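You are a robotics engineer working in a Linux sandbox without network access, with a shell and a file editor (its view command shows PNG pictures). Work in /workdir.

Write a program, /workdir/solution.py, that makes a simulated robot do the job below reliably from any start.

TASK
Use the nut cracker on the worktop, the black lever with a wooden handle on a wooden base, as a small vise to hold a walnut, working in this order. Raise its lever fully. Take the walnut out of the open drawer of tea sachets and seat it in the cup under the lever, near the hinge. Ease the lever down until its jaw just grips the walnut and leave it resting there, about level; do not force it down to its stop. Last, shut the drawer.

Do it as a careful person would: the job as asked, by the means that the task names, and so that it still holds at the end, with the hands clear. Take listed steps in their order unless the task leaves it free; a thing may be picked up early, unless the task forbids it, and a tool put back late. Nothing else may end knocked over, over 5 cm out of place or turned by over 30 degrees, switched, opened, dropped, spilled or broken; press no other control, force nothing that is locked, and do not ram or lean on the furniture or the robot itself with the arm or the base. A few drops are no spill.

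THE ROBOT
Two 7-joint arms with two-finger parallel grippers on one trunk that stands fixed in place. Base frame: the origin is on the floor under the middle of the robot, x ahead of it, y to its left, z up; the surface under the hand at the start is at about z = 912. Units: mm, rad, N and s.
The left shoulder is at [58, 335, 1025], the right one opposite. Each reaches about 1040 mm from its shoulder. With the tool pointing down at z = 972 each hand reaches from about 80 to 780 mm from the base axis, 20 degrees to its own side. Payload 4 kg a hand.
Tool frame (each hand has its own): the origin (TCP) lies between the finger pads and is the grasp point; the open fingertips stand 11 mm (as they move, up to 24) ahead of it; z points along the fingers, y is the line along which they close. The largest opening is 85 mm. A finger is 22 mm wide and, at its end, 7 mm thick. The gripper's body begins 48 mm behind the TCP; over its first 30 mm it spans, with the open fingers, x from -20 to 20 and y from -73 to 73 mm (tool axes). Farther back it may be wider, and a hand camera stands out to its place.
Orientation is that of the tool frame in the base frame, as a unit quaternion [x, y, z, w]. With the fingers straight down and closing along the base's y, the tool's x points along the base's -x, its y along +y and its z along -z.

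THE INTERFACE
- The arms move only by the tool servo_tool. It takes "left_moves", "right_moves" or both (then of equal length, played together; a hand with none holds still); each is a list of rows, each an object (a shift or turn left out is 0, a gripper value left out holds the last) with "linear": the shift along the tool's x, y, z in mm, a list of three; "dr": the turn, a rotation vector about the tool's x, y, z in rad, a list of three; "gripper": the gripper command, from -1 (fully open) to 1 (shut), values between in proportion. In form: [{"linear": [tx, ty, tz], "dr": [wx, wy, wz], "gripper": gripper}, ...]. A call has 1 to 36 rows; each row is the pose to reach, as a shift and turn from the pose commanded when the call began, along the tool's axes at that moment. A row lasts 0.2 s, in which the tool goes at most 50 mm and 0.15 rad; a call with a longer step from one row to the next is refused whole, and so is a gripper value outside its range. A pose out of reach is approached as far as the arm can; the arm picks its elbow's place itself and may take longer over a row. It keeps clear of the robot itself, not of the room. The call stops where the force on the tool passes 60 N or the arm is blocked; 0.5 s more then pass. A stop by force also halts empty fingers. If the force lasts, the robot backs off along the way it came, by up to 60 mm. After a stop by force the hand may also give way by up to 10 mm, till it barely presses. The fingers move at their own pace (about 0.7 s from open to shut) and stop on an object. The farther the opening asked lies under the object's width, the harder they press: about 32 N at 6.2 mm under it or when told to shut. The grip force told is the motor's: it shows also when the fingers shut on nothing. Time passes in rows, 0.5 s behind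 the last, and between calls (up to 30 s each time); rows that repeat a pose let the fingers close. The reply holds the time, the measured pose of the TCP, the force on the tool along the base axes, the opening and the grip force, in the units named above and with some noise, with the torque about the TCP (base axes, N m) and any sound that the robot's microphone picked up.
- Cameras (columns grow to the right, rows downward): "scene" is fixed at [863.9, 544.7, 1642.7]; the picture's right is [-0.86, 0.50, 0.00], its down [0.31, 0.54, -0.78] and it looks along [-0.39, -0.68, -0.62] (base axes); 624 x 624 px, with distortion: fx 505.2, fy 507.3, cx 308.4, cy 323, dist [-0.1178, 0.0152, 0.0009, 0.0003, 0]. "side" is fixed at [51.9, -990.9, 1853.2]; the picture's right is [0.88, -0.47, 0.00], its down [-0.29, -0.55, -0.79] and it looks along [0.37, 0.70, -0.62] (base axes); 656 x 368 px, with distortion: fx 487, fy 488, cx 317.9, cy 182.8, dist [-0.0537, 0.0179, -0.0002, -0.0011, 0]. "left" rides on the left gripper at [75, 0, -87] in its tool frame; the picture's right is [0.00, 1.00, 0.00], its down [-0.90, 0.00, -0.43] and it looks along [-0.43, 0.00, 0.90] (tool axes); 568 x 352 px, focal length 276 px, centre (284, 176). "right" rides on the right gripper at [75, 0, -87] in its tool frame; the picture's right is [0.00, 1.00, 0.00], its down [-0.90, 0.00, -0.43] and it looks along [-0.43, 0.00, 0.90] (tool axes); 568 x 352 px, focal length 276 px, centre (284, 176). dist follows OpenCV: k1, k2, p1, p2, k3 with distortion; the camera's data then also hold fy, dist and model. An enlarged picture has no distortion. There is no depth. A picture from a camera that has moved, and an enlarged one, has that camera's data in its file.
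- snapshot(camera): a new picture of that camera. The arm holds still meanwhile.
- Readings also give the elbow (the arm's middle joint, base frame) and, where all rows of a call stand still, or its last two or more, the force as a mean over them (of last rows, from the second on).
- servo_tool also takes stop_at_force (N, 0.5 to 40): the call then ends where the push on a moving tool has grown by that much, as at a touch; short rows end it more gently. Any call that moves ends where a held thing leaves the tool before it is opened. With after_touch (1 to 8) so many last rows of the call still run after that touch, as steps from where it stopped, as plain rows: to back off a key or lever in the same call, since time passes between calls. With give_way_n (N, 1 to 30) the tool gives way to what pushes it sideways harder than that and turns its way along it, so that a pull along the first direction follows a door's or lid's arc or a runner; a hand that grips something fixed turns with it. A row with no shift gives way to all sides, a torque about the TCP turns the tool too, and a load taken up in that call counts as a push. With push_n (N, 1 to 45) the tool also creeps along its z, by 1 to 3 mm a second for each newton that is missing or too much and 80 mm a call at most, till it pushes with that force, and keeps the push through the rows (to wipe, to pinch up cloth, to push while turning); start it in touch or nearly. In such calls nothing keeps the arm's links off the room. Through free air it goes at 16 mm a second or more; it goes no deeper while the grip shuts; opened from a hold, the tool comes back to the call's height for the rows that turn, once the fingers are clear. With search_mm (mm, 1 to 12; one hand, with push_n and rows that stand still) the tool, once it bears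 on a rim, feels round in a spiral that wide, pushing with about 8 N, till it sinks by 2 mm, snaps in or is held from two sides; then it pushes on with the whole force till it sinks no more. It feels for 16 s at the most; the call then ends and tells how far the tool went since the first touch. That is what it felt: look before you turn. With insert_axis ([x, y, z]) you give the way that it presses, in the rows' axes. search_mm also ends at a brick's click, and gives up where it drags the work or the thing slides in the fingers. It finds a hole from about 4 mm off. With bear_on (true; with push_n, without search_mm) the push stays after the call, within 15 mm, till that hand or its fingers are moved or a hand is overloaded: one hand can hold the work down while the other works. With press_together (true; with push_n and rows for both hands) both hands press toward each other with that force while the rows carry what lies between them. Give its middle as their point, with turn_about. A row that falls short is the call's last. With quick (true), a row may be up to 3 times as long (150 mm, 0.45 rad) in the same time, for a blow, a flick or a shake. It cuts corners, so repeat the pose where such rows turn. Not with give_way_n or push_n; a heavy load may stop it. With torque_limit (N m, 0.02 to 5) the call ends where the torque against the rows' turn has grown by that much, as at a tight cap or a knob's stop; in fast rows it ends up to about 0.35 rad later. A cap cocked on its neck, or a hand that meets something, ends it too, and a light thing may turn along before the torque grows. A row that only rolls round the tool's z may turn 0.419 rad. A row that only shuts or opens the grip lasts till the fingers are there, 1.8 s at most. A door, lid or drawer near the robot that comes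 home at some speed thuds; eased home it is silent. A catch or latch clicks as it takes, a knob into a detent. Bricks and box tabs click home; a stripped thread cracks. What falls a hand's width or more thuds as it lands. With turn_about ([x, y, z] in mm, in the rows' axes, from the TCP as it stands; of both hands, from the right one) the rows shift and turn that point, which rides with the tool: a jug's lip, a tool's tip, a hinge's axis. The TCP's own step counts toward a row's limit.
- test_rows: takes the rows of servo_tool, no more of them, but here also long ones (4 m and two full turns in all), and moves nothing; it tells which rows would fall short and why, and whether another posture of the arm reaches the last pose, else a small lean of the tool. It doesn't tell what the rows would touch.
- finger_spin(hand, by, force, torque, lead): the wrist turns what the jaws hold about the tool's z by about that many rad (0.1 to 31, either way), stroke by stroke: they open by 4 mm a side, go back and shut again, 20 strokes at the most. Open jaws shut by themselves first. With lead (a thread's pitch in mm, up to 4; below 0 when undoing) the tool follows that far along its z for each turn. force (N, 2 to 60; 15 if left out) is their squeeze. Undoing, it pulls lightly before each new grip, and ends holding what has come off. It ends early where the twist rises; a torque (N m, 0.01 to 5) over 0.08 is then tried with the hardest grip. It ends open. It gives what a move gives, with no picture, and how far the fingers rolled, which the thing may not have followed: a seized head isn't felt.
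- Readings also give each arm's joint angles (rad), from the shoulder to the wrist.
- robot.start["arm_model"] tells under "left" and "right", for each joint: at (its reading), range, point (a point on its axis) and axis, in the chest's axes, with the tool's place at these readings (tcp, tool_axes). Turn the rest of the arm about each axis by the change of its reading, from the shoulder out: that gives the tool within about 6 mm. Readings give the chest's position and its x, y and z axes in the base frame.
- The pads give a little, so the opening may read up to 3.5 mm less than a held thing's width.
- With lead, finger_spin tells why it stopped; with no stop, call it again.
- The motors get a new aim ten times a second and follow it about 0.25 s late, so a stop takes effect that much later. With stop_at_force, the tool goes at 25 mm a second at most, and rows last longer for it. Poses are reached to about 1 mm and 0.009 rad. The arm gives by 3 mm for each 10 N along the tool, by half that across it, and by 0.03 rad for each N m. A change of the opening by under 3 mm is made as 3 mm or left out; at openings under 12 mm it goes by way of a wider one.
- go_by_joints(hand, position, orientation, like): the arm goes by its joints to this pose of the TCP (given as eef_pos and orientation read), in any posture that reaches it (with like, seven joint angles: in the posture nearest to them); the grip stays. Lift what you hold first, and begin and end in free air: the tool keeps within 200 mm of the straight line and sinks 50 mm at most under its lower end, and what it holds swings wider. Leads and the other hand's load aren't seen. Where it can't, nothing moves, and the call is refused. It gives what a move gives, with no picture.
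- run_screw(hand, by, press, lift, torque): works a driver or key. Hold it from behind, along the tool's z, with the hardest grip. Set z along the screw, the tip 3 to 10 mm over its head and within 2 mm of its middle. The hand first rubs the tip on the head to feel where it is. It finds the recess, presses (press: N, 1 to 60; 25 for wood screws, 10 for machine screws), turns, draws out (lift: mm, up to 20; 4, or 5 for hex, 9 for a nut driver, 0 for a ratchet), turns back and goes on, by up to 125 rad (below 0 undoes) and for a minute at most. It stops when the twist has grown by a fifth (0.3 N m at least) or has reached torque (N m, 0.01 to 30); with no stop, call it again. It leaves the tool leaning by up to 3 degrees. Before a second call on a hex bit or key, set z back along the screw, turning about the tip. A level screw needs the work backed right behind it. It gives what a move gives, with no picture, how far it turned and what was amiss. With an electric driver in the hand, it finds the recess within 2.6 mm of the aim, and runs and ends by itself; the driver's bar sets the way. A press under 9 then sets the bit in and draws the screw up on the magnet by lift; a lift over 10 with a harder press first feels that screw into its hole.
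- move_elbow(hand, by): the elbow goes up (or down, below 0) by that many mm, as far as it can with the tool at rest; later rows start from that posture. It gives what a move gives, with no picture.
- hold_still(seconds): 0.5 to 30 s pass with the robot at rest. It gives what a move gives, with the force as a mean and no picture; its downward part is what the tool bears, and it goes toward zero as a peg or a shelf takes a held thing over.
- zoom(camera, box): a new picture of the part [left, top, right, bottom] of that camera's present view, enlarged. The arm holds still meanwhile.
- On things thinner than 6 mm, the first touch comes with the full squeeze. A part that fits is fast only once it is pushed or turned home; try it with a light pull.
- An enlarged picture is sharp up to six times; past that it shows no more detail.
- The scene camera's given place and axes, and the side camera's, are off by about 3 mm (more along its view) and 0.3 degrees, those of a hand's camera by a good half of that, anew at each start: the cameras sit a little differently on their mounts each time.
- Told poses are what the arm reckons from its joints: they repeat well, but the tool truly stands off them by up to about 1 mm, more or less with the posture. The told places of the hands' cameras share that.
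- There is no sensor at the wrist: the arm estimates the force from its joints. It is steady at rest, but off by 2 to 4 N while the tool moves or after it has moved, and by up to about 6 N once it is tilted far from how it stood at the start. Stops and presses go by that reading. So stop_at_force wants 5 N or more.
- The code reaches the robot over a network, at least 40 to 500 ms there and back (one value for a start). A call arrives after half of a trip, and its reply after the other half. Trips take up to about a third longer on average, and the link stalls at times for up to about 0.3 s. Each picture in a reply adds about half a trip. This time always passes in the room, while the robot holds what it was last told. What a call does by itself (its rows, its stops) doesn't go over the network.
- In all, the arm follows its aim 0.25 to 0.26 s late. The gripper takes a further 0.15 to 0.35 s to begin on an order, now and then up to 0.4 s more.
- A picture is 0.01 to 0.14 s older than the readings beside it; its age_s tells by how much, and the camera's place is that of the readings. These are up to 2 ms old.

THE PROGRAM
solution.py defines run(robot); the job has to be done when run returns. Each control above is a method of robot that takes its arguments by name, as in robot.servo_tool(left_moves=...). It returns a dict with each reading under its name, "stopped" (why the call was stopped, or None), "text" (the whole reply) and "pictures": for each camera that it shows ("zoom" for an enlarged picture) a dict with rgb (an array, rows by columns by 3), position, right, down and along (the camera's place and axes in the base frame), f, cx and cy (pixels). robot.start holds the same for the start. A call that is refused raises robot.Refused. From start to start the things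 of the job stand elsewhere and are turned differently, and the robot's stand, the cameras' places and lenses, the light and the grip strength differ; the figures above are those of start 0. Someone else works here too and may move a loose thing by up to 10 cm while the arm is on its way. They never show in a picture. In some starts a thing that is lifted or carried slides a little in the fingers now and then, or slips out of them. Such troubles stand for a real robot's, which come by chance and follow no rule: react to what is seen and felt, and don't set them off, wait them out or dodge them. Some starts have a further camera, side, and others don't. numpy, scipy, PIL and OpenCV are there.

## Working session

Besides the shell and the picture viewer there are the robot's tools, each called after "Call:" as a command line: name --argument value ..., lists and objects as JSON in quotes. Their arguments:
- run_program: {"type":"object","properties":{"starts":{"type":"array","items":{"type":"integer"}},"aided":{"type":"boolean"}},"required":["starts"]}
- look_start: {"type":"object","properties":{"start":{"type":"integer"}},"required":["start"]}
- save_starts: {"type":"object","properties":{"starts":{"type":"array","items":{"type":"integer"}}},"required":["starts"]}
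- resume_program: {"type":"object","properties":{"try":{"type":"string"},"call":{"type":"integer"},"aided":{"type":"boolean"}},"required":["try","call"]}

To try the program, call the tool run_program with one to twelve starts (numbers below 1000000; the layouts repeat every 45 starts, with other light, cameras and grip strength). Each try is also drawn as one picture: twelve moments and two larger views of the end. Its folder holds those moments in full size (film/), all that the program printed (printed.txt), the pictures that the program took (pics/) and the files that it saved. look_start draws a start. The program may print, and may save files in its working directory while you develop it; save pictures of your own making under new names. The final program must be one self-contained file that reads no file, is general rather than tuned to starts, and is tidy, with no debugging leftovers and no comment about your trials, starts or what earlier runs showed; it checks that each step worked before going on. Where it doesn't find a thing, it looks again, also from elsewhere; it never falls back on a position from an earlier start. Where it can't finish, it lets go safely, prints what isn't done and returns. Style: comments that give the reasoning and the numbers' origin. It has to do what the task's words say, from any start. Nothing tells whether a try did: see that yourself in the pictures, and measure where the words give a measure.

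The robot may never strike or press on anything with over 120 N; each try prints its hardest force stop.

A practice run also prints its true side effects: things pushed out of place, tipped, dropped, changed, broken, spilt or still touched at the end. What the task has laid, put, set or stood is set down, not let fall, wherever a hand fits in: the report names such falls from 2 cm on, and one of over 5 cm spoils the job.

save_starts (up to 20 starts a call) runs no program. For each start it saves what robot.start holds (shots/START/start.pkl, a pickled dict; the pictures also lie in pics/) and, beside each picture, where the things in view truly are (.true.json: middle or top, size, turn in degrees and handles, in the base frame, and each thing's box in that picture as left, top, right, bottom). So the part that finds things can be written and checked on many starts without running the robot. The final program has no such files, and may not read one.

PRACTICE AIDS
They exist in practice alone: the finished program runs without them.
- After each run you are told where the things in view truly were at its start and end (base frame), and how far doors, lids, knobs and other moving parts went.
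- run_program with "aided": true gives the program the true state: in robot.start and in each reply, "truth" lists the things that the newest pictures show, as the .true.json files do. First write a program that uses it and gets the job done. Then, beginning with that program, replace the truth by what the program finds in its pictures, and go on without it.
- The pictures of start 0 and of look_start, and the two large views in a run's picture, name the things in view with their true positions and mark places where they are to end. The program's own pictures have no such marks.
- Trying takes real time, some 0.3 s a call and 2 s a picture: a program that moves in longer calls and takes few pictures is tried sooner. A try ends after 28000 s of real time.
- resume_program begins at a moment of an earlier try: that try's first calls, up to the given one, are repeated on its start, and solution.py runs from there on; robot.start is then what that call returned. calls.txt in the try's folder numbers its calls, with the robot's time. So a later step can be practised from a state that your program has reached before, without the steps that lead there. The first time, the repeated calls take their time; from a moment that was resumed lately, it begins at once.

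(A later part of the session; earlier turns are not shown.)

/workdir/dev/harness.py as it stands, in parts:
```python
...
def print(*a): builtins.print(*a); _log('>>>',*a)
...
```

```bash
cd /workdir && sed -n 260,660p solution.py
```

```text
        # Wood beside grey worktop on three sides, black iron in the middle, a pale handle on the bar.
        return [(WARM / 0.35, [([x, 38, 19], [x, 75, 0]) for x in run]),
                (WARM / 0.35, [([x, -38, 19], [x, -75, 0]) for x in run]),
                (WARM / 0.35, [([18, y, 19], [x, y, 0]) for x in (55, 80) for y in (-38, 38)]),
                (BRIGHT / 0.35, [([x, y, 0], [x, y / 6, 30]) for x in (-55, -30, 0) for y in (-75, 75)]),
                (BRIGHT / 0.35, [([x, y, 0], p) for p, x, y in zip(bar, run[::-1], (75, -75, 75, -75))]),
                (BRIGHT / 0.35, list(zip(handle, bar[::-1])))]


class Drawer(Thing):
    """The origin lies on the worktop's edge over the drawer's middle, and the joint is how far it is out."""
    NAME = "drawer"
    TRAVEL = (0, 340)
    MIDDLE = np.array([-100.0, 0, 0])
    STRAY = 35  # it is built in, so only the error of the wide search counts
    FACE = 20.5  # x of the front's face when shut
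    SACHETS = -161.0  # z of their tops
    CUPBOARD = np.array([298, -445, 331])  # the lower front right corner of the wall cupboard over the worktop

    def solids(self):
        out = -self.joint * X
        return [(box(self.FACE, 40, -139, 139, -180, -75, 1.5) + out, -WARM),  # blue front
                (box(40, 500, 113, 123, -165, -96) + out, BRIGHT),  # side walls, front wall, floor
                (box(40, 500, -123, -113, -165, -96) + out, BRIGHT),
                (box(40, 50, -113, 113, -165, -96) + out, None),
                (box(40, 500, -113, 113, -170, -163) + out, None),
                (box(0, 600, -600, 600, -44, -1), None),  # the worktop, with its wooden edge
                (box(40, 600, -600, 600, -88, -44), None),  # the rail under it
                (box(28.5, 600, -600, 600, -1, 0), -WARM)]  # its grey top

    def contrasts(self):
        rows = np.array([72, 118, 153, 199]) - self.joint
        across = (-120, -60, 0, 60, 120)
        # Red sachets between green and darker ones, wood behind the blue front, and the worktop's edge.
        return [(RED / 0.6, [([x, 15, -162], [x, 57, -162]) for x in rows]),
                (RED / 0.8, [([x, -57, -162], [x, 85, -162]) for x in rows]),
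                (YELLOW / 0.7, [([x, 72, -162], [x, -72, -162]) for x in rows]),
                (WARM / 1.0, [([60 - self.joint, y * 0.8, -96], [30 - self.joint, y, -78]) for y in across]),
                (WARM / 0.3, [([16, 3 * y, 0], [50, 3 * y, 0]) for y in across])]


class Pads(Thing):
    """The open finger pads, with the shift along the tool's axes by which they seem out of place."""

    def __init__(self, position, axes, shift=(0, 0, 0)):
        self.position, self.axes, self.state = position, axes, np.array(shift, float)
        self.origin = position + axes @ self.state

    def shifted(self, change):
        return Pads(self.position, self.axes, self.state + change)

    def solids(self):
        dark_face, lit_edge = box(-10, 11.6, 42.7, 42.8, -28, 9.2), box(11.5, 11.6, 43.6, 49.4, -27.4, 9.2)
        return [(part * [1, side, 1], quality) for side in (1, -1)
                for part, quality in ((dark_face, -BRIGHT), (lit_edge, BRIGHT))]


# ------------------------------------------------------------------------------------ finding things

def search(views, guess, span, swing, allowed=None):
    """Try every place within span and every heading within swing of the guess, in steps of 7 mm and
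    5 degrees. Gives the three best (thing, score); a view that shows all contrasts adds 1 to a score."""
    step = 7.0
    count = int(2 * span / step) + 1
    corner = guess.point(guess.MIDDLE) - [span, span, 0]
    tests = [(quality, np.array(pairs, float) - guess.MIDDLE) for quality, pairs in guess.contrasts()]
    images = [[np.float32(view.colour @ quality) for quality, _ in tests] for view in views]

    def probe(view, image, point):
        # A model point sweeps a level plane as the place varies, so one warp reads it for all places.
        warp = view.matrix @ np.stack([step * X, step * Y, corner + point - view.eye], 1)
        return cv2.warpPerspective(image, warp, (count, count), borderValue=np.nan,
                                   flags=cv2.WARP_INVERSE_MAP | cv2.INTER_NEAREST)

    def mark(view, image, pairs):
        gap = np.array([probe(view, image, p) - probe(view, image, q) for p, q in pairs])
        return mean_seen(gap.clip(-1, 1), 0, 0.6 * len(pairs)).clip(0.02)

    headings, scores = guess.state[2] + np.arange(-swing, swing + 1, 5), []
    for heading in headings:
        # The product asks for all contrasts at once: a wooden edge alone is no cracker.
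        marks = [[mark(view, image, pairs @ turn(Z, heading).T) for image, (_, pairs) in zip(own, tests)]
                 for view, own in zip(views, images)]
        scores.append(cv2.GaussianBlur((np.prod(marks, 1) ** (2 / len(tests))).sum(0), (0, 0), 0.8))
    places = corner + step * np.dstack([*np.meshgrid(range(count), range(count)), np.zeros((count, count))])
    scores = np.array(scores) * (allowed(places) if allowed else 1)
    found = []
    for _ in range(3):
        k, row, column = np.unravel_index(scores.argmax(), scores.shape)
        origin = places[row, column] - turn(Z, headings[k]) @ guess.MIDDLE
        found.append((type(guess)(*origin[:2], headings[k], guess.joint), scores[k, row, column]))
        scores[np.abs(headings - headings[k]) <= 20, max(row - 5, 0):row + 6, max(column - 5, 0):column + 6] = 0
    return found


def mean_seen(values, axis, least):
    """The mean of what is in view; with fewer than least values the missing ones count as 0."""
    seen = np.isfinite(values)
    return np.where(seen, values, 0).sum(axis) / np.maximum(seen.sum(axis), least)


def outline(view, thing):
    """Points on the visible outlines of the thing's parts. Gives a function that places them for any
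    state, and for each the outward direction, the quality to look for and the size of a pixel there."""
    solids = [(thing.point(solid), quality) for solid, quality in thing.solids()]
    found, first = [], 0
    for owner, (solid, quality) in enumerate(solids):
        if quality is not None:
            hull = ConvexHull(solid)
            spacing = length(solid.mean(0) - view.eye) / 70  # about 4 pixels
            facing = hull.equations @ np.r_[view.eye, 1] > 0
            # The outline runs where a face toward the camera meets one that is turned away.
            for face, beside in zip(hull.simplices[facing], hull.neighbors[facing]):
                for k in np.flatnonzero(~facing[beside]):
                    i, j = np.delete(face, k)
                    normal = unit(np.cross(solid[i] - view.eye, solid[j] - view.eye))
                    normal *= np.sign(normal @ (solid[i] - solid.mean(0)))
                    n = round(length(solid[i] - solid[j]) / spacing)
                    found += [(owner, first + i, first + j, (t + 0.5) / n, *normal, *quality) for t in range(n)]
        first += len(solid)
    owners, ends, share, normals, qualities = np.split(np.array(found), [1, 3, 4, 7], 1)

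    def place(other):
        corners = other.point(np.concatenate([solid for solid, _ in other.solids()]))[ends.astype(int)]
        return corners[:, 0] * (1 - share) + corners[:, 1] * share

    points = place(thing)
    distance = length(points - view.eye)
    keep = np.isfinite(view.at(points)[:, 0])
    for other, (solid, quality) in enumerate(solids):
        # No edge shows behind another part, nor in front of a part of the same colour.
        alike = quality is not None and (qualities == quality).all(1)
        for margin in (-2, 2):
            depth = depth_to(solid, view.eye, unit(points + margin * normals - view.eye))
            keep &= (owners[:, 0] == other) | ~((depth < distance - 5) | (np.isfinite(depth) & alike))
    return (lambda other: place(other)[keep]), normals[keep], qualities[keep], distance[keep] / view.focal


def edge_strength(view, points, strides, qualities, offsets):
    """How clearly (0 to 1) the quality falls outward, at these offsets in pixels from each point."""
    steps = (offsets[:, None] + [-1.25, 1.25]).ravel()
    colours = view.at(points[:, None] + steps[:, None] * strides[:, None])
    profile = np.einsum("pok,pk->po", colours, qualities).reshape(len(points), -1, 2)
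    return np.tanh(np.nan_to_num(profile[..., 0] - profile[..., 1]).clip(0) / 0.25)


def settle(strength, offsets, slopes, doubt, spread, change):
    """The change of state that lays an outline on the edges near it. Each point is drawn to the edges
    within about spread of it; slopes tell how the points move with the state, and doubt how far each
    number of the state may be off. A point with no edge near it pulls nothing."""
    for _ in range(12):
        pull = strength * np.exp(-0.5 * ((offsets - (slopes @ change)[:, None]) / spread) ** 2)
        total = pull.sum(1) + 1e-9
        weight = total / (total + 0.15)
        change = np.linalg.solve(slopes.T * weight @ slopes + np.diag(1 / np.square(doubt)),
                                 slopes.T @ (weight * (pull @ offsets) / total))
    return change


def fit(view, thing, doubt, spreads=(8, 4, 2, 1.2)):
    """Fit a model to the picture's edges, coarse to fine. Gives it with the support (0 to 1) that each
    point of its outline has there."""
    for spread in spreads:
        place, normals, qualities, pixel = outline(view, thing)
        if len(pixel) < 40:  # too little of it is in view
            return thing, np.zeros(1)
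        points, strides = place(thing), normals * pixel[:, None]
        slopes = np.stack([((place(thing.shifted(0.1 * e)) - points) * normals).sum(1) / (0.1 * pixel)
                           for e in np.eye(len(doubt))], 1)
        offsets = np.arange(-3.5 * spread, 3.5 * spread + 0.1, 0.5)
        strength = edge_strength(view, points, strides, qualities, offsets) ** 3  # favours the clear edges
        thing = thing.shifted(settle(strength, offsets, slopes, doubt, spread, np.zeros(len(doubt))))
    met = edge_strength(view, place(thing), strides, qualities, np.arange(-1, 1.1, 0.5)).max(1)
    return thing, (met / 0.6).clip(0, 1)


def locate(view, guess, joints=None):
    """The thing near the guess, or None. Given joints, the joint is measured too, starting from each."""
    def best(starts):
        # A sum over the outline, not a mean: a model earns nothing by slipping out of view.
        fits = [fit(view, start, (20, 20, 8, 0.01 if joints is None else 8)) for start in starts]
        return max(fits, key=lambda result: (result[1] - 0.6).sum())

    thing, support = best([guess] + [thing for thing, _ in search([view], guess, guess.STRAY, 30)])
    if joints is not None:
        thing, support = best([thing] + [thing.with_joint(joint) for joint in joints])
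    return thing if support.mean() > 0.72 else None


def spokes(view, places, radii, count):
    """Colours on rings that face the camera round each place, and the two axes of each ring."""
    ahead = unit(places - view.eye)
    across = unit(np.cross(ahead, view.axes[1]))
    disc = np.stack([across, np.cross(ahead, across)], -2)
    return view.at(places[:, None, None] + radii[:, None] * (ring(count) @ disc)[:, :, None]), disc


# How sure a sighting is: a walnut in full view gives 0.7 or more, a patch of sachet or of wood about 0.5.
CLEAR, DOUBTFUL = 0.68, 0.55


def spot_walnut(view, places):
    """Which of the places holds a round brown thing of the walnut's size, with how sure that is."""
    if not len(places):
        return None, 0.0
    tone = np.float32([0.6, 1, 1])  # brightness counts less, as shadows change it too
    colours = spokes(view, places, np.arange(3.5, 22, 2), 48)[0]  # cells of 2 by 2 mm at the rim
    # Round: at the rim the colour changes along the spokes, and hardly from one spoke to the next.
    rim = colours[:, :, 4:] * tone
    outward, onward = np.diff(rim, axis=2), rim - np.roll(rim, 1, 1)
    outward, onward = length(outward + np.roll(outward, 1, 1)), length(onward[:, :, 1:] + onward[:, :, :-1])
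    roundness = ((outward ** 2 - 3 * onward ** 2) / (outward ** 2 + onward ** 2 + 0.025)).max(-1)
    # Brown: the cameras pale what is bright, so the shell's red and yellow fall as its brightness rises.
    light, red, yellow = np.moveaxis(colours[:, :, :5], -1, 0)
    brown = np.exp(-((red + 0.22 * light - 1.35) / 0.18) ** 2 - ((red - 0.6 * yellow - 0.09) / 0.23) ** 2)
    # Unlike a dark brown sachet, it is lighter than the darkest fifth of what lies round it.
    lighter = np.nan_to_num(mean_seen(light, (1, 2), 1) - np.sort(colours[:, :, -1, 0], 1)[:, 10]).clip(-1, 0.5)
    score = 0.71 * mean_seen(roundness, 1, 30) + 0.29 * mean_seen(brown, (1, 2), 190) + 0.14 * lighter
    place = places[score.argmax()]
    # Its middle comes from a slightly oval outline laid on the edge of the shell.
    offsets = np.arange(-8, 8.1, 0.5)
    colours, disc = spokes(view, place[None], NUT + np.arange(-9, 9.1, 0.5), 48)
    strength = np.tanh(np.nan_to_num(length((colours[0, :, :-4] - colours[0, :, 4:]) * tone)) / 0.3) ** 2
    c, s = ring(48).T
    slopes, change = np.stack([c, s, np.ones(48), c * c - s * s, 2 * c * s], 1), np.zeros(5)
    for spread in (3, 2, 1.5):
        change = settle(strength, offsets, slopes, (3, 3, 0.15, 0.3, 0.3), spread, change)
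    return place + change[:2] @ disc[0], score.max()


# ------------------------------------------------------------------------------------------- the arm

def hand_pose(reading, hand):
    return np.array(reading[hand + "_eef_pos"]), Rotation.from_quat(reading[hand + "_orientation"]).as_matrix()


def fingers_of(reading, hand):
    position, axes = hand_pose(reading, hand)
    return [position + solid @ axes.T for solid in finger_solids(reading[hand + "_width"])]


class Arm:
    """The right arm and its camera. A pose is a pair of position and axes."""

    def __init__(self, robot):
        self.robot, self.reading = robot, robot.start
        self.mount_error = np.zeros(3)  # of the camera's told place, along the tool's axes
        self.cast = np.zeros(3)  # the colour that grey has in its pictures

    @property
    def pose(self):
        return hand_pose(self.reading, "right")

    @property
    def width(self):
        return self.reading["right_width"]

    def servo(self, poses, width=None, step=35.0, hold=0, **options):
        """Pass through the poses on straight lines, step mm to a row. Tells whether the move was stopped."""
        path = [self.pose]
        for position, axes in poses:
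            here, turned = path[-1]
            twist = Rotation.from_matrix(turned.T @ axes).as_rotvec()
            n = int(max(length(position - here) / step, length(twist) / 0.13)) + 1  # a row may turn 0.15 rad
            path += [(here + (position - here) * k / n, turned @ Rotation.from_rotvec(twist * k / n).as_matrix())
                     for k in range(1, n + 1)]
        path += path[-1:] * hold
        for first in range(0, len(path) - 1, 36):
            here, turned = path[first]
            rows = [{"linear": (turned.T @ (position - here)).tolist(),
                     "dr": Rotation.from_matrix(turned.T @ axes).as_rotvec().tolist()}
                    for position, axes in path[first + 1:first + 37]]
            if width is not None:
                rows[0]["gripper"] = float(1 - 2 * min(width, OPEN) / OPEN)
            self.reading = self.robot.servo_tool(right_moves=rows, **options)
            if self.reading["stopped"]:
                return True
        return False

    def move(self, *poses, **options):
        """A move that has to arrive."""
        require(not self.servo(poses, **options), self.reading["stopped"])
        require(length(self.pose[0] - poses[-1][0]) < 15, "the arm fell short")

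    def swing(self, position, axes, detour):
        """A long way through free air. Going by the joints unwinds the arm for the work there, but lets the
        tool bow out by up to 200 mm. So the way is cut into stages of 0.35 rad, each of which ends on
        the straight line, or where detour() puts it instead; that leaves a bow of about 10 mm."""
        origin, first, last = self.pose[0], np.array(self.reading["right_joint angles"]), elbow_up(position, axes)
        stages = int(np.abs(last - first)[:6].max() / 0.35) + 1  # the last joint only rolls the tool
        for share in np.arange(1, stages + 1) / stages:
            joints = first + share * (last - first)
            between = tool_axes(joints)
            place = detour(origin + share * (position - origin), between)
            try:
                self.reading = self.robot.go_by_joints(hand="right", position=place.tolist(), like=joints.tolist(),
                                                       orientation=Rotation.from_matrix(between).as_quat().tolist())
            except self.robot.Refused:
                self.move((place, between))
            require(not self.reading["stopped"], self.reading["stopped"])

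    def grip(self, width):
        self.servo([self.pose], width=width, hold=1)

    def view(self, picture):
        return View(picture, fingers_of(self.reading, "right"), self.pose[1] @ self.mount_error, self.cast)

    def look(self, around=None, radius=None):
        """The hand's view, or an enlarged one of a spot: that is exposed for the spot alone."""
        position, axes = self.pose
        if around is None:
            picture = self.robot.snapshot(camera="right")["pictures"]["right"]
        else:
            whole = self.robot.start["pictures"]["right"]
            up, right, ahead = ((around - position) @ axes - CAMERA) @ CAMERA_AXES
            size = np.array(whole["rgb"].shape[1::-1])
            half = size * np.clip(radius * whole["f"] / ahead / size[1], 1 / 12, 1 / 2)
            middle = np.clip(size / 2 + whole["f"] * np.array([right, -up]) / ahead, half, size - half)
            part = np.r_[middle - half, middle + half].round().astype(int).tolist()
            picture = self.robot.zoom(camera="right", box=part)["pictures"]["zoom"]
        return self.view(picture)

    def calibrate(self):
        """The camera sits a few mm off its told place. The open pads show by how much."""
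        picture = self.robot.snapshot(camera="right")["pictures"]["right"]
        pads, support = fit(View(picture), Pads(*self.pose), (1, 1, 1), (5, 2.5, 1.2))
        if support.mean() > 0.7:
            self.mount_error = pads.state
        return self.view(picture)


# ------------------------------------------------------------------------------------------- the job

class Job:
    def __init__(self, robot):
        self.robot, self.arm = robot, Arm(robot)
        self.cracker = self.drawer = None
        self.nut = None  # where the walnut was last seen or held
        self.in_hand = None  # while it is held, its middle in the tool frame
        self.doubted = []  # doubtful sightings of it that have been followed up

    # Looking

    def survey(self):
        """Find the drawer and the cracker roughly, and draw the left arm back from over the drawer."""
        start = self.robot.start
        views = [View(picture, fingers_of(start, name) if name in ("left", "right") else ())
                 for name, picture in start["pictures"].items() if name != "side"]
        # The upper arm upright and the hand high and close: clear of the cupboards and of the right arm.
        tucked = Rotation.from_matrix(leaning(unit([1, -0.1, 0]), 12, camera_behind=True))
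        self.robot.go_by_joints(hand="left", position=[365, 255, 1335], orientation=tucked.as_quat().tolist(),
                                like=[0.25, 0, 0, 0.9, 0, 2.0, 2.9])
        # The search covers all that lies within reach ahead of the robot, at any heading.
        self.drawer = self.find(Drawer(600, 0, 0, 250), views)
        self.cracker = self.find(Cracker(615, 0, 0, Cracker.TRAVEL[0]), views)
        self.swing(*self.above_cracker())
        self.arm.grip(OPEN)
        view = self.arm.calibrate()
        self.cracker = locate(view, self.cracker) or self.cracker
        # The worktop beside the cracker is grey, so what colour it shows comes from the light and the camera.
        beside = self.cracker.point([[x, y, 0] for x in range(-200, 20, 20) for y in (-90, -75, 75, 90)])
        self.arm.cast += np.nanmedian(view.at(beside), 0) * [0, 1, 1]

    def find(self, guess, views=()):
        """Search widely, in the given views and then from one lookout after another."""
        on_worktop = (lambda places: self.drawer.local(places)[..., 0] > 40) if isinstance(guess, Cracker) else None
        for lookout in (None, 10, 40, -20):
            if lookout is not None:
                ahead = turn(Z, lookout) @ X
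                self.swing(SHOULDER + 280 * ahead + 260 * Z, leaning(ahead, 0, camera_behind=True))
                views = [self.arm.look(), View(self.robot.snapshot(camera="scene")["pictures"]["scene"])]
            if views:
                thing, score = search(views, guess, 500, 175, on_worktop)[0]
                if score > 0.55:
                    return thing
        raise Setback(f"the {guess.NAME} is not to be seen")

    def clear_of_cupboard(self, position, axes):
        """The position, drawn forward till the hand keeps 45 mm from the wall cupboard. The limit slants away
        under and beside the cupboard, so that the way from one stage to the next cannot cut its corner."""
        if self.drawer is None:
            return position
        x, y, z = (self.drawer.local(position + skin(HAND_BODY) @ axes.T) - Drawer.CUPBOARD + 45).T
        return position - max(0, (x + 2 * np.minimum(y, z).clip(None, 0)).max()) * self.drawer.rear

    def swing(self, position, axes):
        """Go through free air to a pose, or as near to it as the arm's reach and the cupboard allow."""
        wrist = shoulder_to_wrist(position, axes)
        self.arm.swing(position - wrist + unit(wrist) * np.clip(length(wrist), *REACH), axes, self.clear_of_cupboard)

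    def travel(self, position, axes):
        """Swing to a pose. From one side of the lever to the other the way leads round in front of it."""
        cracker = self.cracker
        sides = cracker.local(np.array([self.arm.pose[0], position]))[:, 1]
        if sides.min() < -60 and sides.max() > 60:
            self.swing(cracker.point([-260, -60, 193]), leaning(unit(cracker.rear + cracker.left), 30))
        self.swing(position, axes)

    def above_cracker(self):
        return viewpoint(self.cracker.point([-110, 0, 23]), 0.35 * self.cracker.rear - Z, 340, self.cracker.rear)
```

```bash
cd /workdir && sed -n 660,1042p solution.py
```

```text
    def beside_cracker(self):
        """The picture's long side is upright here, so that the whole lever shows at any angle."""
        cracker = self.cracker
        target = cracker.point([-70, 0, 93 + 0.8 * max(cracker.joint, 0)])
        return viewpoint(target, cracker.axes @ [-0.2, 1, -0.55], 300, cracker.rear)

    def see_cracker(self):
        """Measure the cracker's place and the lever's angle from the side."""
        for _ in range(3):
            self.travel(*self.beside_cracker())
            self.arm.grip(OPEN)
            guess = self.cracker
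            seen = locate(self.arm.look(), guess, range(-6, 81, 7))
            self.cracker = seen or self.find(guess)
            # Far from where it was expected, it may have been only partly in view.
            if seen and length(seen.origin - guess.origin) < 40 and abs(seen.joint - guess.joint) < 20:
                return
        raise Setback("the nut cracker cannot be made out")

    def confirm_cracker(self):
        """A last look from above before the hand closes in on the handle."""
        expected, handle = self.cracker, np.array([-Cracker.GRIP, 0, 0])
        seen = locate(self.arm.look(), expected) or expected
        along, aside, _ = expected.local(seen.point(handle)) - handle
        if abs(along) > 20 or abs(aside) > 8:
            self.cracker = seen
            raise Setback("the nut cracker has been moved")
        # Along the lever the look from the side is the better one. Across it both are good to about 1 mm.
        self.cracker = expected.shifted([*(aside / 2 * expected.left[:2]), 0, 0])

    def see_drawer(self, pose, joints):
        self.travel(*pose)
        self.arm.grip(OPEN)
        seen = locate(self.arm.look(), self.drawer, joints) or self.drawer
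        # With its sachets hidden it looks like its neighbours, so then only its opening is taken over.
        self.drawer = seen if seen.joint > 100 else self.drawer.with_joint(seen.joint)

    # The lever. Friction holds it down to about 22 degrees; below that it sinks by its own weight. The cracker
    # stands loose and slides under a few newtons, so the hand follows the lever's arc closely.

    def on_arc(self, angle, radius):
        """A point of the lever, with the lever at this angle."""
        return self.cracker.point(self.cracker.with_joint(angle).on_lever([-radius, 0, 0]))

    def pinch(self, angle, back=0.0, up=0.0):
        """The pose that holds the handle from the front; the hand turns with the lever. The fingertips end
        9 mm past the handle's axis, which keeps them clear of the base."""
        axes = leaning(self.cracker.rear, 54 - angle)
        return self.on_arc(angle, Cracker.GRIP) - (fingertip(24) - 9 + back) * axes[:, 2] + up * Z, axes

    def fork(self, angle, back=0.0):
        """The pose with one open finger over the handle and one under it, coming from its right. The handle is
        free between them, so small errors cannot drag the cracker along and set the walnut rolling."""
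        lever = self.cracker.axes @ turn(Y, angle)
        # Low down, the hand dips and reaches less far past the handle, to keep the lower finger off the base.
        dip, past = np.interp(angle, [0, 80], [35, 0]), np.interp(angle, [0, 30], [10, 18])
        axes = frame(lever @ turn(X, -dip) @ Y, lever[:, 0])
        return self.on_arc(angle, 175) - (fingertip(FORK) - past + back) * axes[:, 2], axes

    def lift_handle(self):
        """Down on its stop, the handle leaves no room for a finger under it: pinch it and lift it part way."""
        arm, angle = self.arm, self.cracker.joint
        self.swing(*self.pinch(20, 70, 75))  # from here the camera sees the cracker up to its hinge
        self.confirm_cracker()
        arm.move(self.pinch(angle, 70, 30), width=50, hold=3)
        arm.move(self.pinch(angle, 35), self.pinch(angle), step=15)
        arm.grip(19)
        require(21 < arm.width < 28, "the fingers missed the handle")  # it is 25 mm thick
        arm.move(*map(self.pinch, np.linspace(angle, Cracker.PART_WAY, 14)[1:]))
        self.cracker = self.cracker.with_joint(Cracker.PART_WAY)
        arm.grip(50)
        position, axes = self.pinch(Cracker.PART_WAY, 45)
        arm.move(*[(position + self.cracker.axes @ [-10, y, 10], axes) for y in (0, -100)])

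    def lead_lever(self, near, end):
        """Lead the lever in the fork to the angle near, then feel on toward end till it meets 5 N."""
        arm, angle = self.arm, self.cracker.joint
        self.swing(*self.fork(angle, 130))
        arm.move(self.fork(angle, 70), width=FORK + 12)
        arm.move(self.fork(angle), step=20)
        arm.grip(FORK)
        # The last quarter of the way goes slowly.
        arm.move(*map(self.fork, np.interp(np.arange(1, 33), [0, 18, 32], [angle, (angle + 3 * near) / 4, near])))
        angles = np.linspace(near, end, 36)  # as many as fit in one call, which measures force from its beginning
        for _ in range(3):
            arm.move(self.fork(near), hold=2)
            arm.servo(map(self.fork, angles[1:]), stop_at_force=5)
            row = np.argmin([length(self.fork(angle)[0] - arm.pose[0]) for angle in angles])
            if row > 11:  # the force reading wanders by up to 4 N, so a stop in the first third does not count
                break
        self.cracker = self.cracker.with_joint(angles[row] + LAG * np.sign(near - end))
        arm.move(self.fork(self.cracker.joint), width=FORK + 10, hold=2)
        arm.move(self.fork(self.cracker.joint, 70), step=10)
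        self.see_cracker()

    def raise_lever(self):
        top = Cracker.TRAVEL[1]
        self.see_cracker()
        if self.cracker.joint < Cracker.PART_WAY - 5:
            self.lift_handle()
            self.see_cracker()
            require(self.cracker.joint > Cracker.PART_WAY - 5, "the lever did not come up")
        self.lead_lever(top - 5, top + LAG)
        require(self.cracker.joint > top - 2.5, f"the lever stands at {self.cracker.joint:.0f} degrees")

    def lower_lever(self):
        self.see_cracker()
        if self.cracker.joint < Cracker.PART_WAY - 5:  # an earlier attempt has left it down
            self.raise_lever()
            self.seat_walnut()
            self.see_cracker()
        # At 8 degrees the jaw is still 6 mm over the walnut. With no walnut there, the lever would end at -6.
        self.lead_lever(8, Cracker.TRAVEL[0] - LAG)
        require(abs(self.cracker.joint) < 5, f"the lever rests at {self.cracker.joint:.0f} degrees")

    # The walnut

    def resting_places(self, around, radius):
        """Where the walnut's middle can lie near a point: in the drawer, or on the worktop and the cracker."""
        places = around * [1, 1, 0] + grid(radius, 3) + (WORKTOP + NUT) * Z
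        x, y, _ = self.drawer.local(places).T
        if around[2] < WORKTOP:
            return places[(x > 60 - self.drawer.joint) & (x < 60) & (np.abs(y) < 102)] + Drawer.SACHETS * Z
        on_cracker = self.cracker.local(places)
        on_base = (np.abs(on_cracker - Cracker.MIDDLE)[:, :2] < [147, 50]).all(1)
        places[on_base, 2] += Cracker.BASE_TOP
        places[length((on_cracker - Cracker.SEAT)[:, :2]) < 25, 2] = WORKTOP + Cracker.SEAT[2]
        at_hinge = (np.abs(on_cracker[:, :2] - [5, 0]) < [26, 35]).all(1)  # the cheeks leave no room for it
        return places[(x > 0) & ~at_hinge]

    def see_walnut(self, around, radius, least):
        """Look for the walnut round a point; least is how sure the sighting has to be."""
        nut, sureness = spot_walnut(self.arm.look(around, radius + 2 * NUT), self.resting_places(around, radius))
        if sureness > least:
            self.nut = nut
        return sureness > least

    def lookouts(self):
        """Spots to search for the walnut, each with a pose that looks onto it; the likeliest first."""
        drawer, cracker = self.drawer, self.cracker
        inside = drawer.point([-78, 0, Drawer.SACHETS + NUT])
        # Straight down into the drawer, then slantwise to see under the worktop's edge.
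        spots = [(spot, viewpoint(spot, drawer.axes @ sight, 335, drawer.axes @ [0.25, 1, 0]))
                 for spot, sight in ((inside, [0.05, 0.03, -1]), (inside + 40 * drawer.rear, [0.45, 0.3, -1]))]
        if self.nut is None:
            return spots
        # Once it has been seen, it may have been dropped on the way to the cracker and rolled on past it.
        way = np.arange(0, drawer.local(cracker.origin)[1] - 300, -220)
        last_seen = [self.nut] if drawer.local(self.nut)[0] > 0 else []
        for spot in last_seen + [drawer.point([x, y, 0]) for x in (120, 330) for y in way]:
            spot = np.r_[spot[:2], WORKTOP + NUT]
            # The camera stays within 600 mm of the shoulder, and 200 mm in front of the raised lever's hinge.
            away = (spot - SHOULDER) * [1, 1, 0]
            sight = max(60, length(away) - 600) * unit(away) - 310 * Z
            sight += max(0, cracker.local(spot - sight)[0] + 200) * cracker.rear
            spots.append((spot, viewpoint(spot, sight, length(sight), sight * [1, 1, 0])))
        return sorted(spots, key=lambda entry: length((entry[0] - self.nut)[:2]))

    def find_walnut(self):
        # A doubtful sighting is taken only when no lookout has given a clear one, and only once.
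        for least, (spot, pose) in itertools.product((CLEAR, DOUBTFUL), self.lookouts()):
            in_drawer = spot[2] < WORKTOP
            if in_drawer:
                self.see_drawer(pose, self.drawer.joint + np.array([-20, 20]))
            else:
                self.travel(*pose)
                self.arm.grip(OPEN)
                self.cracker = locate(self.arm.look(), self.cracker) or self.cracker
            if self.see_walnut(spot, 115 if in_drawer else 165, least):  # the whole drawer, or the picture's height
                if least == CLEAR:
                    return
                if all(length(self.nut - place) > 2 * NUT for place in self.doubted):
                    self.doubted.append(self.nut)
                    return
        raise Setback("the walnut is not to be seen")

    def grasp(self, axes, back=0.0, up=0.0):
        """The walnut's middle goes about 6 mm inside the pads' end and lower edge. The leaning fingers then
        reach 8 mm under it, so that it just meets the cup's floor before they meet the rim."""
        if length(self.nut - self.cracker.point(Cracker.SEAT)) < 25:
            up += 3  # in the cup, the fingers have to shut over the rim
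        return self.nut + up * Z - axes @ [-5.5, 0, fingertip(2 * NUT) - 6 + back], axes

    def plan_grasp(self, opening):
        """The lean of the hand that keeps it farthest from the drawer, the worktop and the cracker."""
        hand = skin(finger_solids(opening) + HAND_BODY)
        hulls = [ConvexHull(thing.point(solid)) for thing in (self.drawer, self.cracker) for solid, _ in thing.solids()]
        # What the walnut lies on is left out: grasp() keeps the same distance from it at any lean.
        hulls = [hull for hull in hulls if hull.max_bound[2] > self.nut[2] - 8]
        obstacles = [np.unique(hull.equations.round(6), axis=0) for hull in hulls]
        options = []
        for heading in bearing(self.nut - SHOULDER) + np.arange(-70, 31, 5):
            for tilt in range(20, 61, 5):
                position, axes = self.grasp(leaning(turn(Z, heading) @ X, tilt))
                if REACH[0] < length(shoulder_to_wrist(position, axes)) < REACH[1]:
                    points = np.c_[position + hand @ axes.T, np.ones(len(hand))]
                    room = min((points @ faces.T).max(1).min() for faces in obstacles)
                    # 15 mm of room is plenty. Beyond that, a pose like the one at the cup is preferred.
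                    merit = min(room, 15) - 0.15 * abs(tilt - 47) - 0.01 * abs(heading - self.cracker.state[2])
                    options.append((merit, room, axes))
        require(options, "the walnut is out of reach")
        _, room, axes = max(options, key=lambda option: option[0])
        require(room > -2, "there is no room for the hand at the walnut")
        return axes

    def pick_walnut(self):
        arm, opening = self.arm, 50  # 9 mm to spare on each side
        axes = self.plan_grasp(opening)
        sightings = [self.nut]
        for back, up in ((90, 40), (45, 8)):
            arm.move(self.grasp(axes, back, up), width=opening, step=25)
            # The fingers hide part of its outline here, and there is little to mistake for it within 15 mm.
            if self.see_walnut(self.nut, 15, DOUBTFUL):
                sightings.append(self.nut)
        require(len(sightings) > 1, "the walnut is no longer there")
        self.nut = np.median(sightings, 0)
        arm.servo([self.grasp(axes)], step=10, stop_at_force=10)
        require(length(arm.pose[0] - self.grasp(axes)[0]) < 6, "the hand met something on its way to the walnut")
        arm.grip(22)  # 6 mm under its least width gives the full squeeze
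        require(26 < arm.width < 43, "the fingers missed the walnut")
        position, axes = arm.pose
        self.in_hand = (self.nut - position) @ axes * [1, 0, 1]  # the jaws have centred it

    def carry(self, *stations, **options):
        """Take the walnut through pairs of a place for its middle and tool axes. Tells whether it was stopped."""
        stopped = self.arm.servo([(place - axes @ self.in_hand, axes) for place, axes in stations], **options)
        if stopped:
            self.arm.grip(22)
        position, axes = self.arm.pose
        self.nut = position + axes @ self.in_hand
        if self.arm.width < 26:
            self.in_hand = None
            raise Setback("the walnut slipped out of the fingers")
        return stopped

    def carry_freely(self, *stations, step):
        """A carry that has to arrive."""
        require(not self.carry(*stations, step=step), self.arm.reading["stopped"])

    def check_hold(self):
        """See whether the walnut has slid along the pads. The camera sees its slide across the line of sight,
        which is about level; the rest is felt when it is set down."""
        position, axes = self.arm.pose
        across = unit(np.cross(self.in_hand - CAMERA, Y))
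        places = position + (self.in_hand + np.arange(-12, 12.1)[:, None] * across) @ axes.T
        nut, sureness = spot_walnut(self.arm.look(self.nut, 3 * NUT), places)
        seen = (nut - position) @ axes * [1, 0, 1]
        # The fingers hide more than half of its outline, and a shift under 4 mm is within the error.
        if sureness > 0.25 and length(seen - self.in_hand) > 4:
            self.in_hand = seen

    def bring_walnut(self):
        """Carry it low, and only over the drawer and the worktop: it cannot fall far or to the floor."""
        drawer, axes = self.drawer, self.arm.pose[1]
        # At a tilt of 45 degrees or more the camera clears the raised lever.
        tilt = max(45, np.degrees(np.arccos(-axes[2, 2])))
        final = leaning(self.cracker.rear, tilt)
        twist = Rotation.from_matrix(final @ axes.T).as_rotvec()
        begun = Rotation.from_rotvec(0.25 * twist).as_matrix() @ axes
        height = 45  # the fingers then pass 18 mm over the cracker's base
        stations = [(self.nut + 20 * Z - 15 * axes[:, 2], axes)]
        if self.nut[2] < WORKTOP:
            # Up in front of the worktop's edge, then across that edge within the drawer's width.
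            x, y = min(drawer.local(self.nut)[0], -68), np.clip(drawer.local(self.nut)[1], -40, 40)
            stations += [(drawer.point([x, y, -52]), axes), (drawer.point([x, y, height]), axes),
                         (drawer.point([120, -30, height]), begun)]
        else:
            stations += [(np.r_[stations[0][0][:2], max(stations[0][0][2], WORKTOP + height)], axes)]
        self.carry_freely(*stations, step=20)
        # The lever is approached from its front.
        x, y, _ = self.cracker.local(self.nut)
        before_cup = Cracker.SEAT + [-80, 0, 30]
        alongside = [min(x, before_cup[0]), np.clip(y, -110, 110), max(height + 10, self.nut[2] - WORKTOP)]
        self.carry_freely((self.cracker.point(alongside), final), step=25)
        self.check_hold()
        self.carry_freely((self.cracker.point(before_cup), final), step=25)

    def set_in_cup(self):
        arm = self.arm
        seen = locate(arm.look(), self.cracker)
        require(seen, "the cup is not where it was")
        self.cracker = seen
        seat, axes = seen.point(Cracker.SEAT), leaning(seen.rear, np.degrees(np.arccos(-arm.pose[1][2, 2])))
        self.carry_freely((seat + 30 * Z - 50 * seen.rear, axes), (seat + 22 * Z, axes), step=15)
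        # Down at 1 mm a row until the walnut, or a fingertip on the cup's rim, touches.
        self.carry((seat + 14 * Z, axes), step=4)
        self.carry((seat - 2 * Z, axes), step=1, stop_at_force=5)
        require(self.nut[2] < seat[2] + 15, "the walnut met something over the cup")
        # Let go at once, it could tip over with a swing and roll on into a corner. So the fingers part in
        # their smallest steps, and steady it while it settles.
        self.in_hand = None
        for width in arm.width + 3.3 * np.arange(1, 5):
            arm.grip(width)
        position = arm.pose[0]
        arm.move((position + 6 * Z - 5 * seen.rear, axes), (position + 25 * Z - 60 * axes[:, 2], axes), step=15)
        self.cracker = locate(arm.look(), seen) or seen
        require(self.see_walnut(self.cracker.point(Cracker.SEAT), 24, CLEAR), "the walnut is not in the cup")

    def seated(self):
        return length(self.nut - self.cracker.point(Cracker.SEAT)) < 11

    def seat_walnut(self):
        self.find_walnut()
        if not self.seated():
            self.pick_walnut()
            self.bring_walnut()
            self.set_in_cup()
            require(self.seated(), "the walnut lies beside the cup's middle")
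        position, axes = self.arm.pose
        self.arm.move((position + self.cracker.axes @ [-60, -130, 60], axes), width=60)

    # The drawer

    def shut_drawer(self):
        """Push its front with the shut fingertips. It draws itself in over the last 20 mm."""
        arm = self.arm

        def in_front():
            axes = self.drawer.axes
            return viewpoint(self.drawer.point([-93, 0, -122]), axes @ [0.45, 0.3, -1], 340, axes @ [0.7, 1, 0])

        def push(out, up=0.0):
            # The hand leans further as it goes, so that its body keeps clear of the worktop's edge.
            tilt = np.interp(out, [30, 240], [50, 35])
            axes = leaning(self.drawer.axes @ unit([1, 0.6, 0]), tilt, camera_behind=True)
            # The spot lies right of the handle, and the fingertips' corner leads their middle by 7.5 mm.
            return self.drawer.point([Drawer.FACE - 7.5 - out, -92, up - 117]) - fingertip(0) * axes[:, 2], axes

        everywhere = range(0, Drawer.TRAVEL[1], 20)
        self.see_drawer(in_front(), everywhere)
        out = self.drawer.joint
        self.swing(*push(max(out + 45, 120), up=130))  # 45 mm clears the handle on the way down
        arm.move(push(max(out + 45, 120)), width=0)
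        arm.move(push(out + 15))
        if out > 40:
            arm.move(push(out - 10), step=5, hold=2)
            arm.move(push(30), step=14, hold=2)
        # It is home when the push is stopped where the shut front stands; a stiff one gets a firmer push.
        for force in (12, 25, 40):
            stopped = (arm.servo([push(8)], step=3, stop_at_force=force)
                       or arm.servo([push(-15)], step=1, stop_at_force=force))
            out = (push(0)[0] - arm.pose[0]) @ self.drawer.rear
            if stopped and out < 8:
                break
        self.drawer = self.drawer.with_joint(max(out, 0))
        position, axes = arm.pose
        arm.move(*[(position + self.drawer.axes @ away, axes) for away in ([-80, 0, 20], [-160, 0, 180])])
        require(stopped and out < 8, "the drawer does not go home")
        self.see_drawer(in_front(), everywhere)
        require(self.drawer.joint < 20, "the drawer has come open again")

    def let_go(self):
        """Set down the walnut if it is held, open the fingers and back off to a safe height."""
        arm = self.arm
        position, axes = arm.pose
        if self.in_hand is not None:
            arm.servo([(np.r_[position[:2], WORKTOP + Drawer.SACHETS + NUT], axes)], step=3, stop_at_force=6)
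            position = arm.pose[0]
            self.nut, self.in_hand = position + axes @ self.in_hand, None
        if arm.width > 15:  # shut fingers hold nothing, and may lack the room to open
            arm.grip(max(arm.width, 50))
        back = position - 90 * axes[:, 2]
        arm.servo([(back, axes), (np.r_[back[:2], max(back[2], WORKTOP + 150)], axes)], step=20)


def run(robot):
    job = Job(robot)
    steps = [("find the nut cracker and the drawer", job.survey), ("raise the lever", job.raise_lever),
             ("seat the walnut in the cup", job.seat_walnut), ("ease the lever onto the walnut", job.lower_lever),
             ("shut the drawer", job.shut_drawer)]
    for done, (name, step) in enumerate(steps):
        for _ in range(TRIES):
            try:
                step()
                break
            except (Setback, robot.Refused) as setback:
                print(f"Could not {name} at this attempt: {setback}.")
                job.let_go()
        else:
            print("Not done: " + "; ".join(name for name, _ in steps[done:]) + ".")
            return
    print(f"Done: the lever rests on the walnut at {job.cracker.joint:.1f} degrees, and the drawer is shut.")
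```

```bash
cd /workdir && ls runs/029_start140 runs/029_start140/pics | head -80; cat runs/029_start140/printed.txt; sed -n 1,70p runs/029_start140/calls.txt | cut -c1-260
```

```text
runs/029_start140:
calls.txt
film
film.png
pics
printed.txt
solution.py

runs/029_start140/pics:
000_left.json
000_left.png
000_right.json
000_right.png
000_scene.json
000_scene.png
000_side.json
000_side.png
009_right.json
009_right.png
019_right.json
019_right.png
028_right.json
028_right.png
045_right.json
045_right.png
064_right.json
064_right.png
075_right.json
075_right.png
076_zoom.json
076_zoom.png
079_zoom.json
079_zoom.png
081_zoom.json
081_zoom.png
087_zoom.json
087_zoom.png
089_right.json
089_right.png
100_right.json
100_right.png
101_zoom.json
101_zoom.png
114_right.json
114_right.png
130_right.json
130_right.png
141_right.json
141_right.png
156_right.json
156_right.png
Done: the lever rests on the walnut at -0.3 degrees, and the drawer is shut.
1 5.4 s go_by_joints
2 15.0 s go_by_joints
3 20.0 s go_by_joints
4 24.9 s go_by_joints
5 25.9 s servo_tool
6 26.0 s snapshot
7 28.9 s go_by_joints
8 30.9 s go_by_joints
9 32.6 s go_by_joints
10 34.4 s go_by_joints
11 36.3 s go_by_joints
12 38.5 s go_by_joints
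13 39.5 s servo_tool
14 39.6 s snapshot
15 43.2 s go_by_joints
16 45.0 s go_by_joints
17 46.7 s go_by_joints
18 48.2 s go_by_joints
19 50.0 s go_by_joints
20 52.2 s go_by_joints
21 52.3 s snapshot
22 55.0 s servo_tool
23 57.0 s servo_tool
24 59.0 s servo_tool
25 62.4 s servo_tool
26 63.8 s servo_tool
27 66.1 s servo_tool
28 69.0 s go_by_joints
29 70.9 s go_by_joints
30 72.6 s go_by_joints
31 74.3 s go_by_joints
32 76.2 s go_by_joints
33 77.6 s servo_tool
34 77.7 s snapshot
35 80.7 s go_by_joints
36 82.2 s go_by_joints
37 83.7 s servo_tool
38 85.1 s servo_tool
39 86.5 s servo_tool
40 93.5 s servo_tool
41 94.7 s servo_tool
42 99.6 s servo_tool
43 100.8 s servo_tool
44 103.0 s servo_tool
45 105.4 s go_by_joints
46 107.8 s go_by_joints
47 109.5 s servo_tool
48 109.6 s snapshot
49 112.8 s go_by_joints
50 114.7 s go_by_joints
51 116.5 s go_by_joints
52 118.2 s go_by_joints
53 120.5 s go_by_joints
54 122.2 s go_by_joints
55 125.0 s go_by_joints
56 126.0 s servo_tool
57 126.1 s snapshot
58 126.8 s zoom
59 129.5 s servo_tool
60 129.6 s zoom
61 131.0 s servo_tool
62 131.1 s zoom
63 133.7 s servo_tool
64 135.8 s servo_tool
65 140.6 s servo_tool
66 143.4 s servo_tool
67 143.5 s zoom
68 145.5 s servo_tool
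69 145.6 s snapshot
70 148.1 s servo_tool
```

View /workdir/runs/029_start140/film.png

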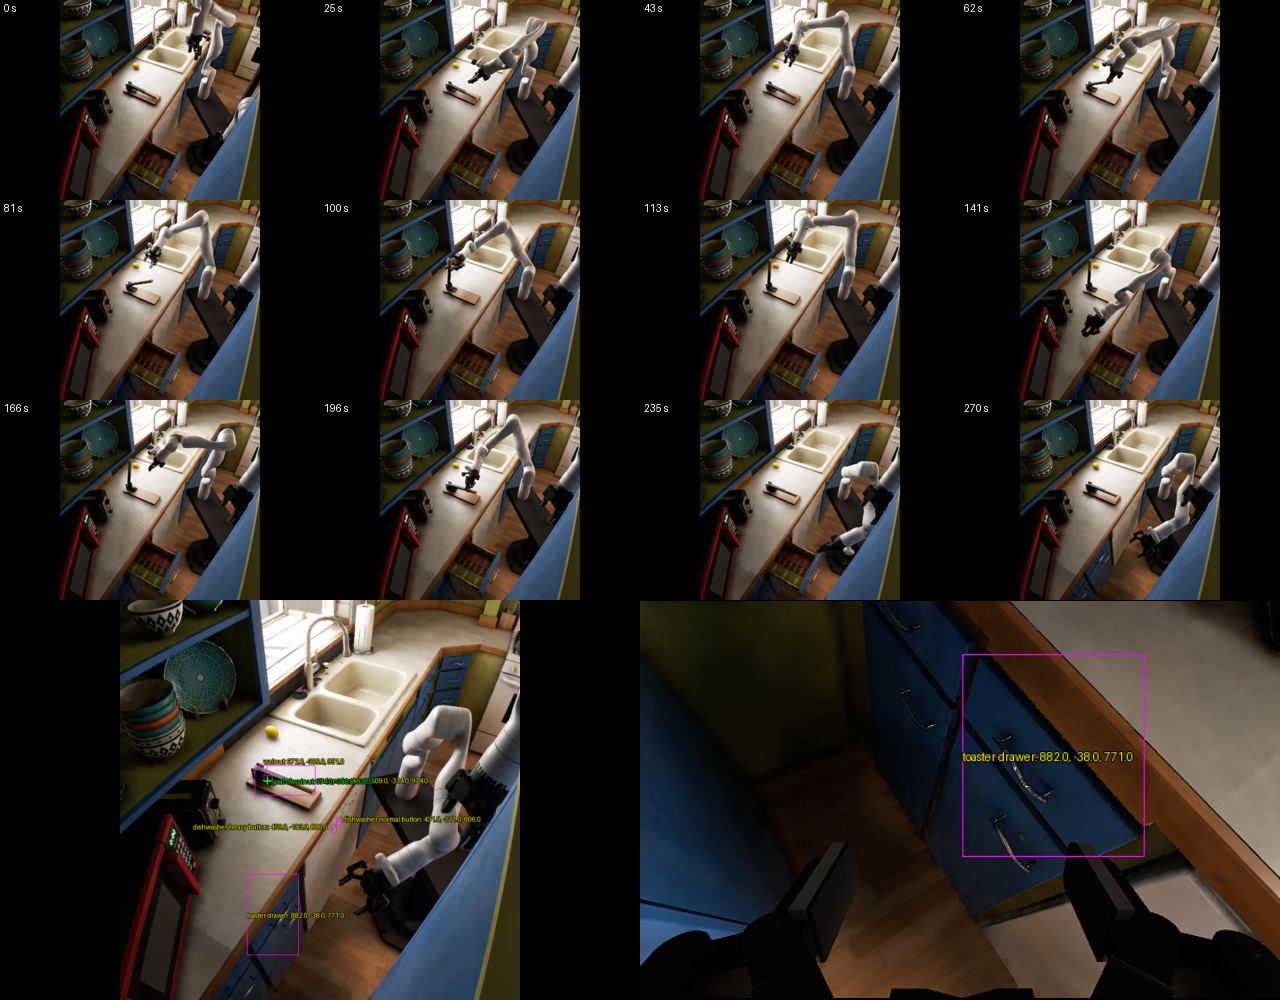

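```bash
cd /workdir && cat dev/mk.sh; cat dev/harness.py 2>/dev/null | head -80; ls dev; for s in 137 138 139 140 141 142 143 144 145 146; do echo -n "$s: "; python - <<EOF
import re
L=[l.split() for l in open('runs/029_start$s/calls.txt')]
t=[float(l[1]) for l in L]; n=[l[3] for l in L]
out=[]
for i in range(1,len(L)-3):
    if n[i]=='servo_tool' and 6.5<t[i]-t[i-1]<7.6 and n[i+1]=='servo_tool' and t[i+1]-t[i]<2 and n[i+2]=='servo_tool':
        out.append((i+3,round(t[i+2]-t[i+1],1), round(t[i+1]-t[i],1)))
print(out)
EOF
done
```

```text
#!/bin/sh
cd /workdir; if [ "$1" = h ]; then cat dev/core.py dev/harness.py > solution.py; else cp dev/core.py solution.py; fi


# ======== development harness ========
import json, sys, builtins, traceback
_U=np.array([1,-1,0])/2**.5; _V=np.array([1,1,0])/2**.5
def _K(p): p=np.array(p,float); return np.array([p@_U,p@_V,p[2]])
def _f(v,n=0): return ' '.join(f'{x:.{n}f}' for x in v)
_LOG=open('out.txt','w'); _T={}; _PICS=[]
def _log(*a): builtins.print(*a,file=_LOG); _LOG.flush()
def print(*a): builtins.print(*a); _log('>>>',*a)
def _who():
    st=[f.name for f in traceback.extract_stack() if hasattr(Job,f.name)]
    return '.'.join(st[-2:])
class _Spy:
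    def __init__(s,r): s.r=r; s.start=r.start; s.Refused=r.Refused; s.last=r.start; s.note(r.start)
    def note(s,r):
        for t in r.get('truth',[]): _T[t['name']]=t
    def __getattr__(s,name):
        def call(**k):
            try: r=getattr(s.r,name)(**k)
            except s.r.Refused as e: _log('REFUSED',name,e); raise
            s.note(r)
            if name in('snapshot','zoom'):
                pic=list(r['pictures'].values())[0]; cam=k['camera']
                _PICS.append(dict(tag=_who(),cam=cam,position=np.array(pic['position']).tolist(),f=pic['f'],truth=dict(_T),seen=[t['name'] for t in r.get('truth',[])],pose=[x.tolist() for x in hand_pose(s.last,cam)] if cam in('left','right') else None,width=s.last.get(cam+'_width'),mount=_ARM[0].mount_error.tolist()))
                json.dump(_PICS,open('log.json','w'))
                _log(f'  pic{len(_PICS)-1} {name} {_who()}')
            else:
                s.last=r; h=k.get('hand','right')
                extra=[l for l in r['text'].split('\n') if not l.startswith(('t:','left_','right_','chest','right joints','left joints','hardest','stops so','stopped in'))]
                _log(f"{name[:2]} {_who()} t{r['t']:.0f} p[{_f(_K(r[h+'_eef_pos']))}] F[{_f(_K(r[h+'_wrist_force']))}] w{r[h+'_width']} q[{_f(r[h+'_joint angles'],1)}]",(r['stopped'] or '')[:90],extra or '')
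            return r
        return call
_locate,_spot,_run,_init,_plan=locate,spot_walnut,run,Arm.__init__,Job.plan_grasp
_ARM=[]
def _arm(self,robot): _init(self,robot); _ARM.append(self)
Arm.__init__=_arm
def locate(view,guess,joints=None):
    t=_locate(view,guess,joints)
    if t is None: _log('    locate NONE',guess.NAME); return t
    s=f'    {t.NAME} {_f(_K(t.origin)[:2])} h{t.state[2]:.1f} j{t.joint:.1f} sup{fit(view,t,(.01,)*4,(1.2,))[1].mean():.2f}'
    L=_T.get('nut cracker lever'); d=_T.get('toaster drawer')
    if isinstance(t,Cracker) and L: s+=f" err {_f(_K(t.origin-L['pivot'])[:2],1)} h{t.state[2]-bearing(L['axis'])+90:.1f} j{t.joint-L['now']:.1f} (true {L['now']})"
    if isinstance(t,Drawer) and d: s+=f" err {_f(_K(t.origin-d['centre']-(d['now']-207)*_U)[:2],1)} j{t.joint-d['now']:.1f}"
    _log(s); return t
def spot_walnut(view,places):
    n,sc=_spot(view,places)
    if n is not None: _log(f'    nut {_f(_K(n))} sure{sc:.2f}',f"err {_f(_K(n-_T['walnut']['centre']),1)}" if 'walnut' in _T else '')
    return n,sc
def run(robot): _run(_Spy(robot))
aided.py
base.py
cal.py
core.py
core_014.py
core_019.py
core_022.py
core_027.py
core_028.py
dv.py
ed.py
faults.py
gs.py
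harness.py
kin.py
lib.py
m_left.png
m_right.png
m_scene.png
m_side.png
mk.sh
mkf.py
mont.py
o.png
off.py
pv.py
pz.py
see.py
sim.py
sim2.py
sim3.py
sm.py
stub.py
stub2.py
t1.py
t10.py
t2.py
t3.py
t4.py
t5.py
t6.py
t7.py
t8.py
t9.py
tab.py
tc.py
tf.py
tw.py
tw10.py
tw11.py
tw2.py
tw3.py
tw4.py
tw5.py
tw6.py
tw7.py
tw8.py
tw9.py
ws.py
137: [(58, 7.6, 1.2), (60, 2.1, 1.2), (114, 6.2, 1.2)]
138: [(42, 7.6, 1.2), (98, 5.9, 1.1)]
139: [(41, 8.0, 1.7), (99, 6.2, 1.6)]
140: [(42, 4.9, 1.2), (98, 5.8, 1.2)]
141: [(59, 7.6, 1.1), (61, 2.0, 1.2), (115, 6.0, 1.1)]
142: [(43, 7.6, 1.3), (45, 2.1, 1.2), (98, 5.4, 1.2)]
143: [(41, 7.7, 1.2), (100, 5.6, 1.2)]
144: [(60, 7.8, 1.4), (115, 5.7, 1.4)]
145: [(41, 7.8, 1.5), (100, 6.2, 1.6)]
146: [(44, 7.7, 1.4), (101, 5.9, 1.4)]
```

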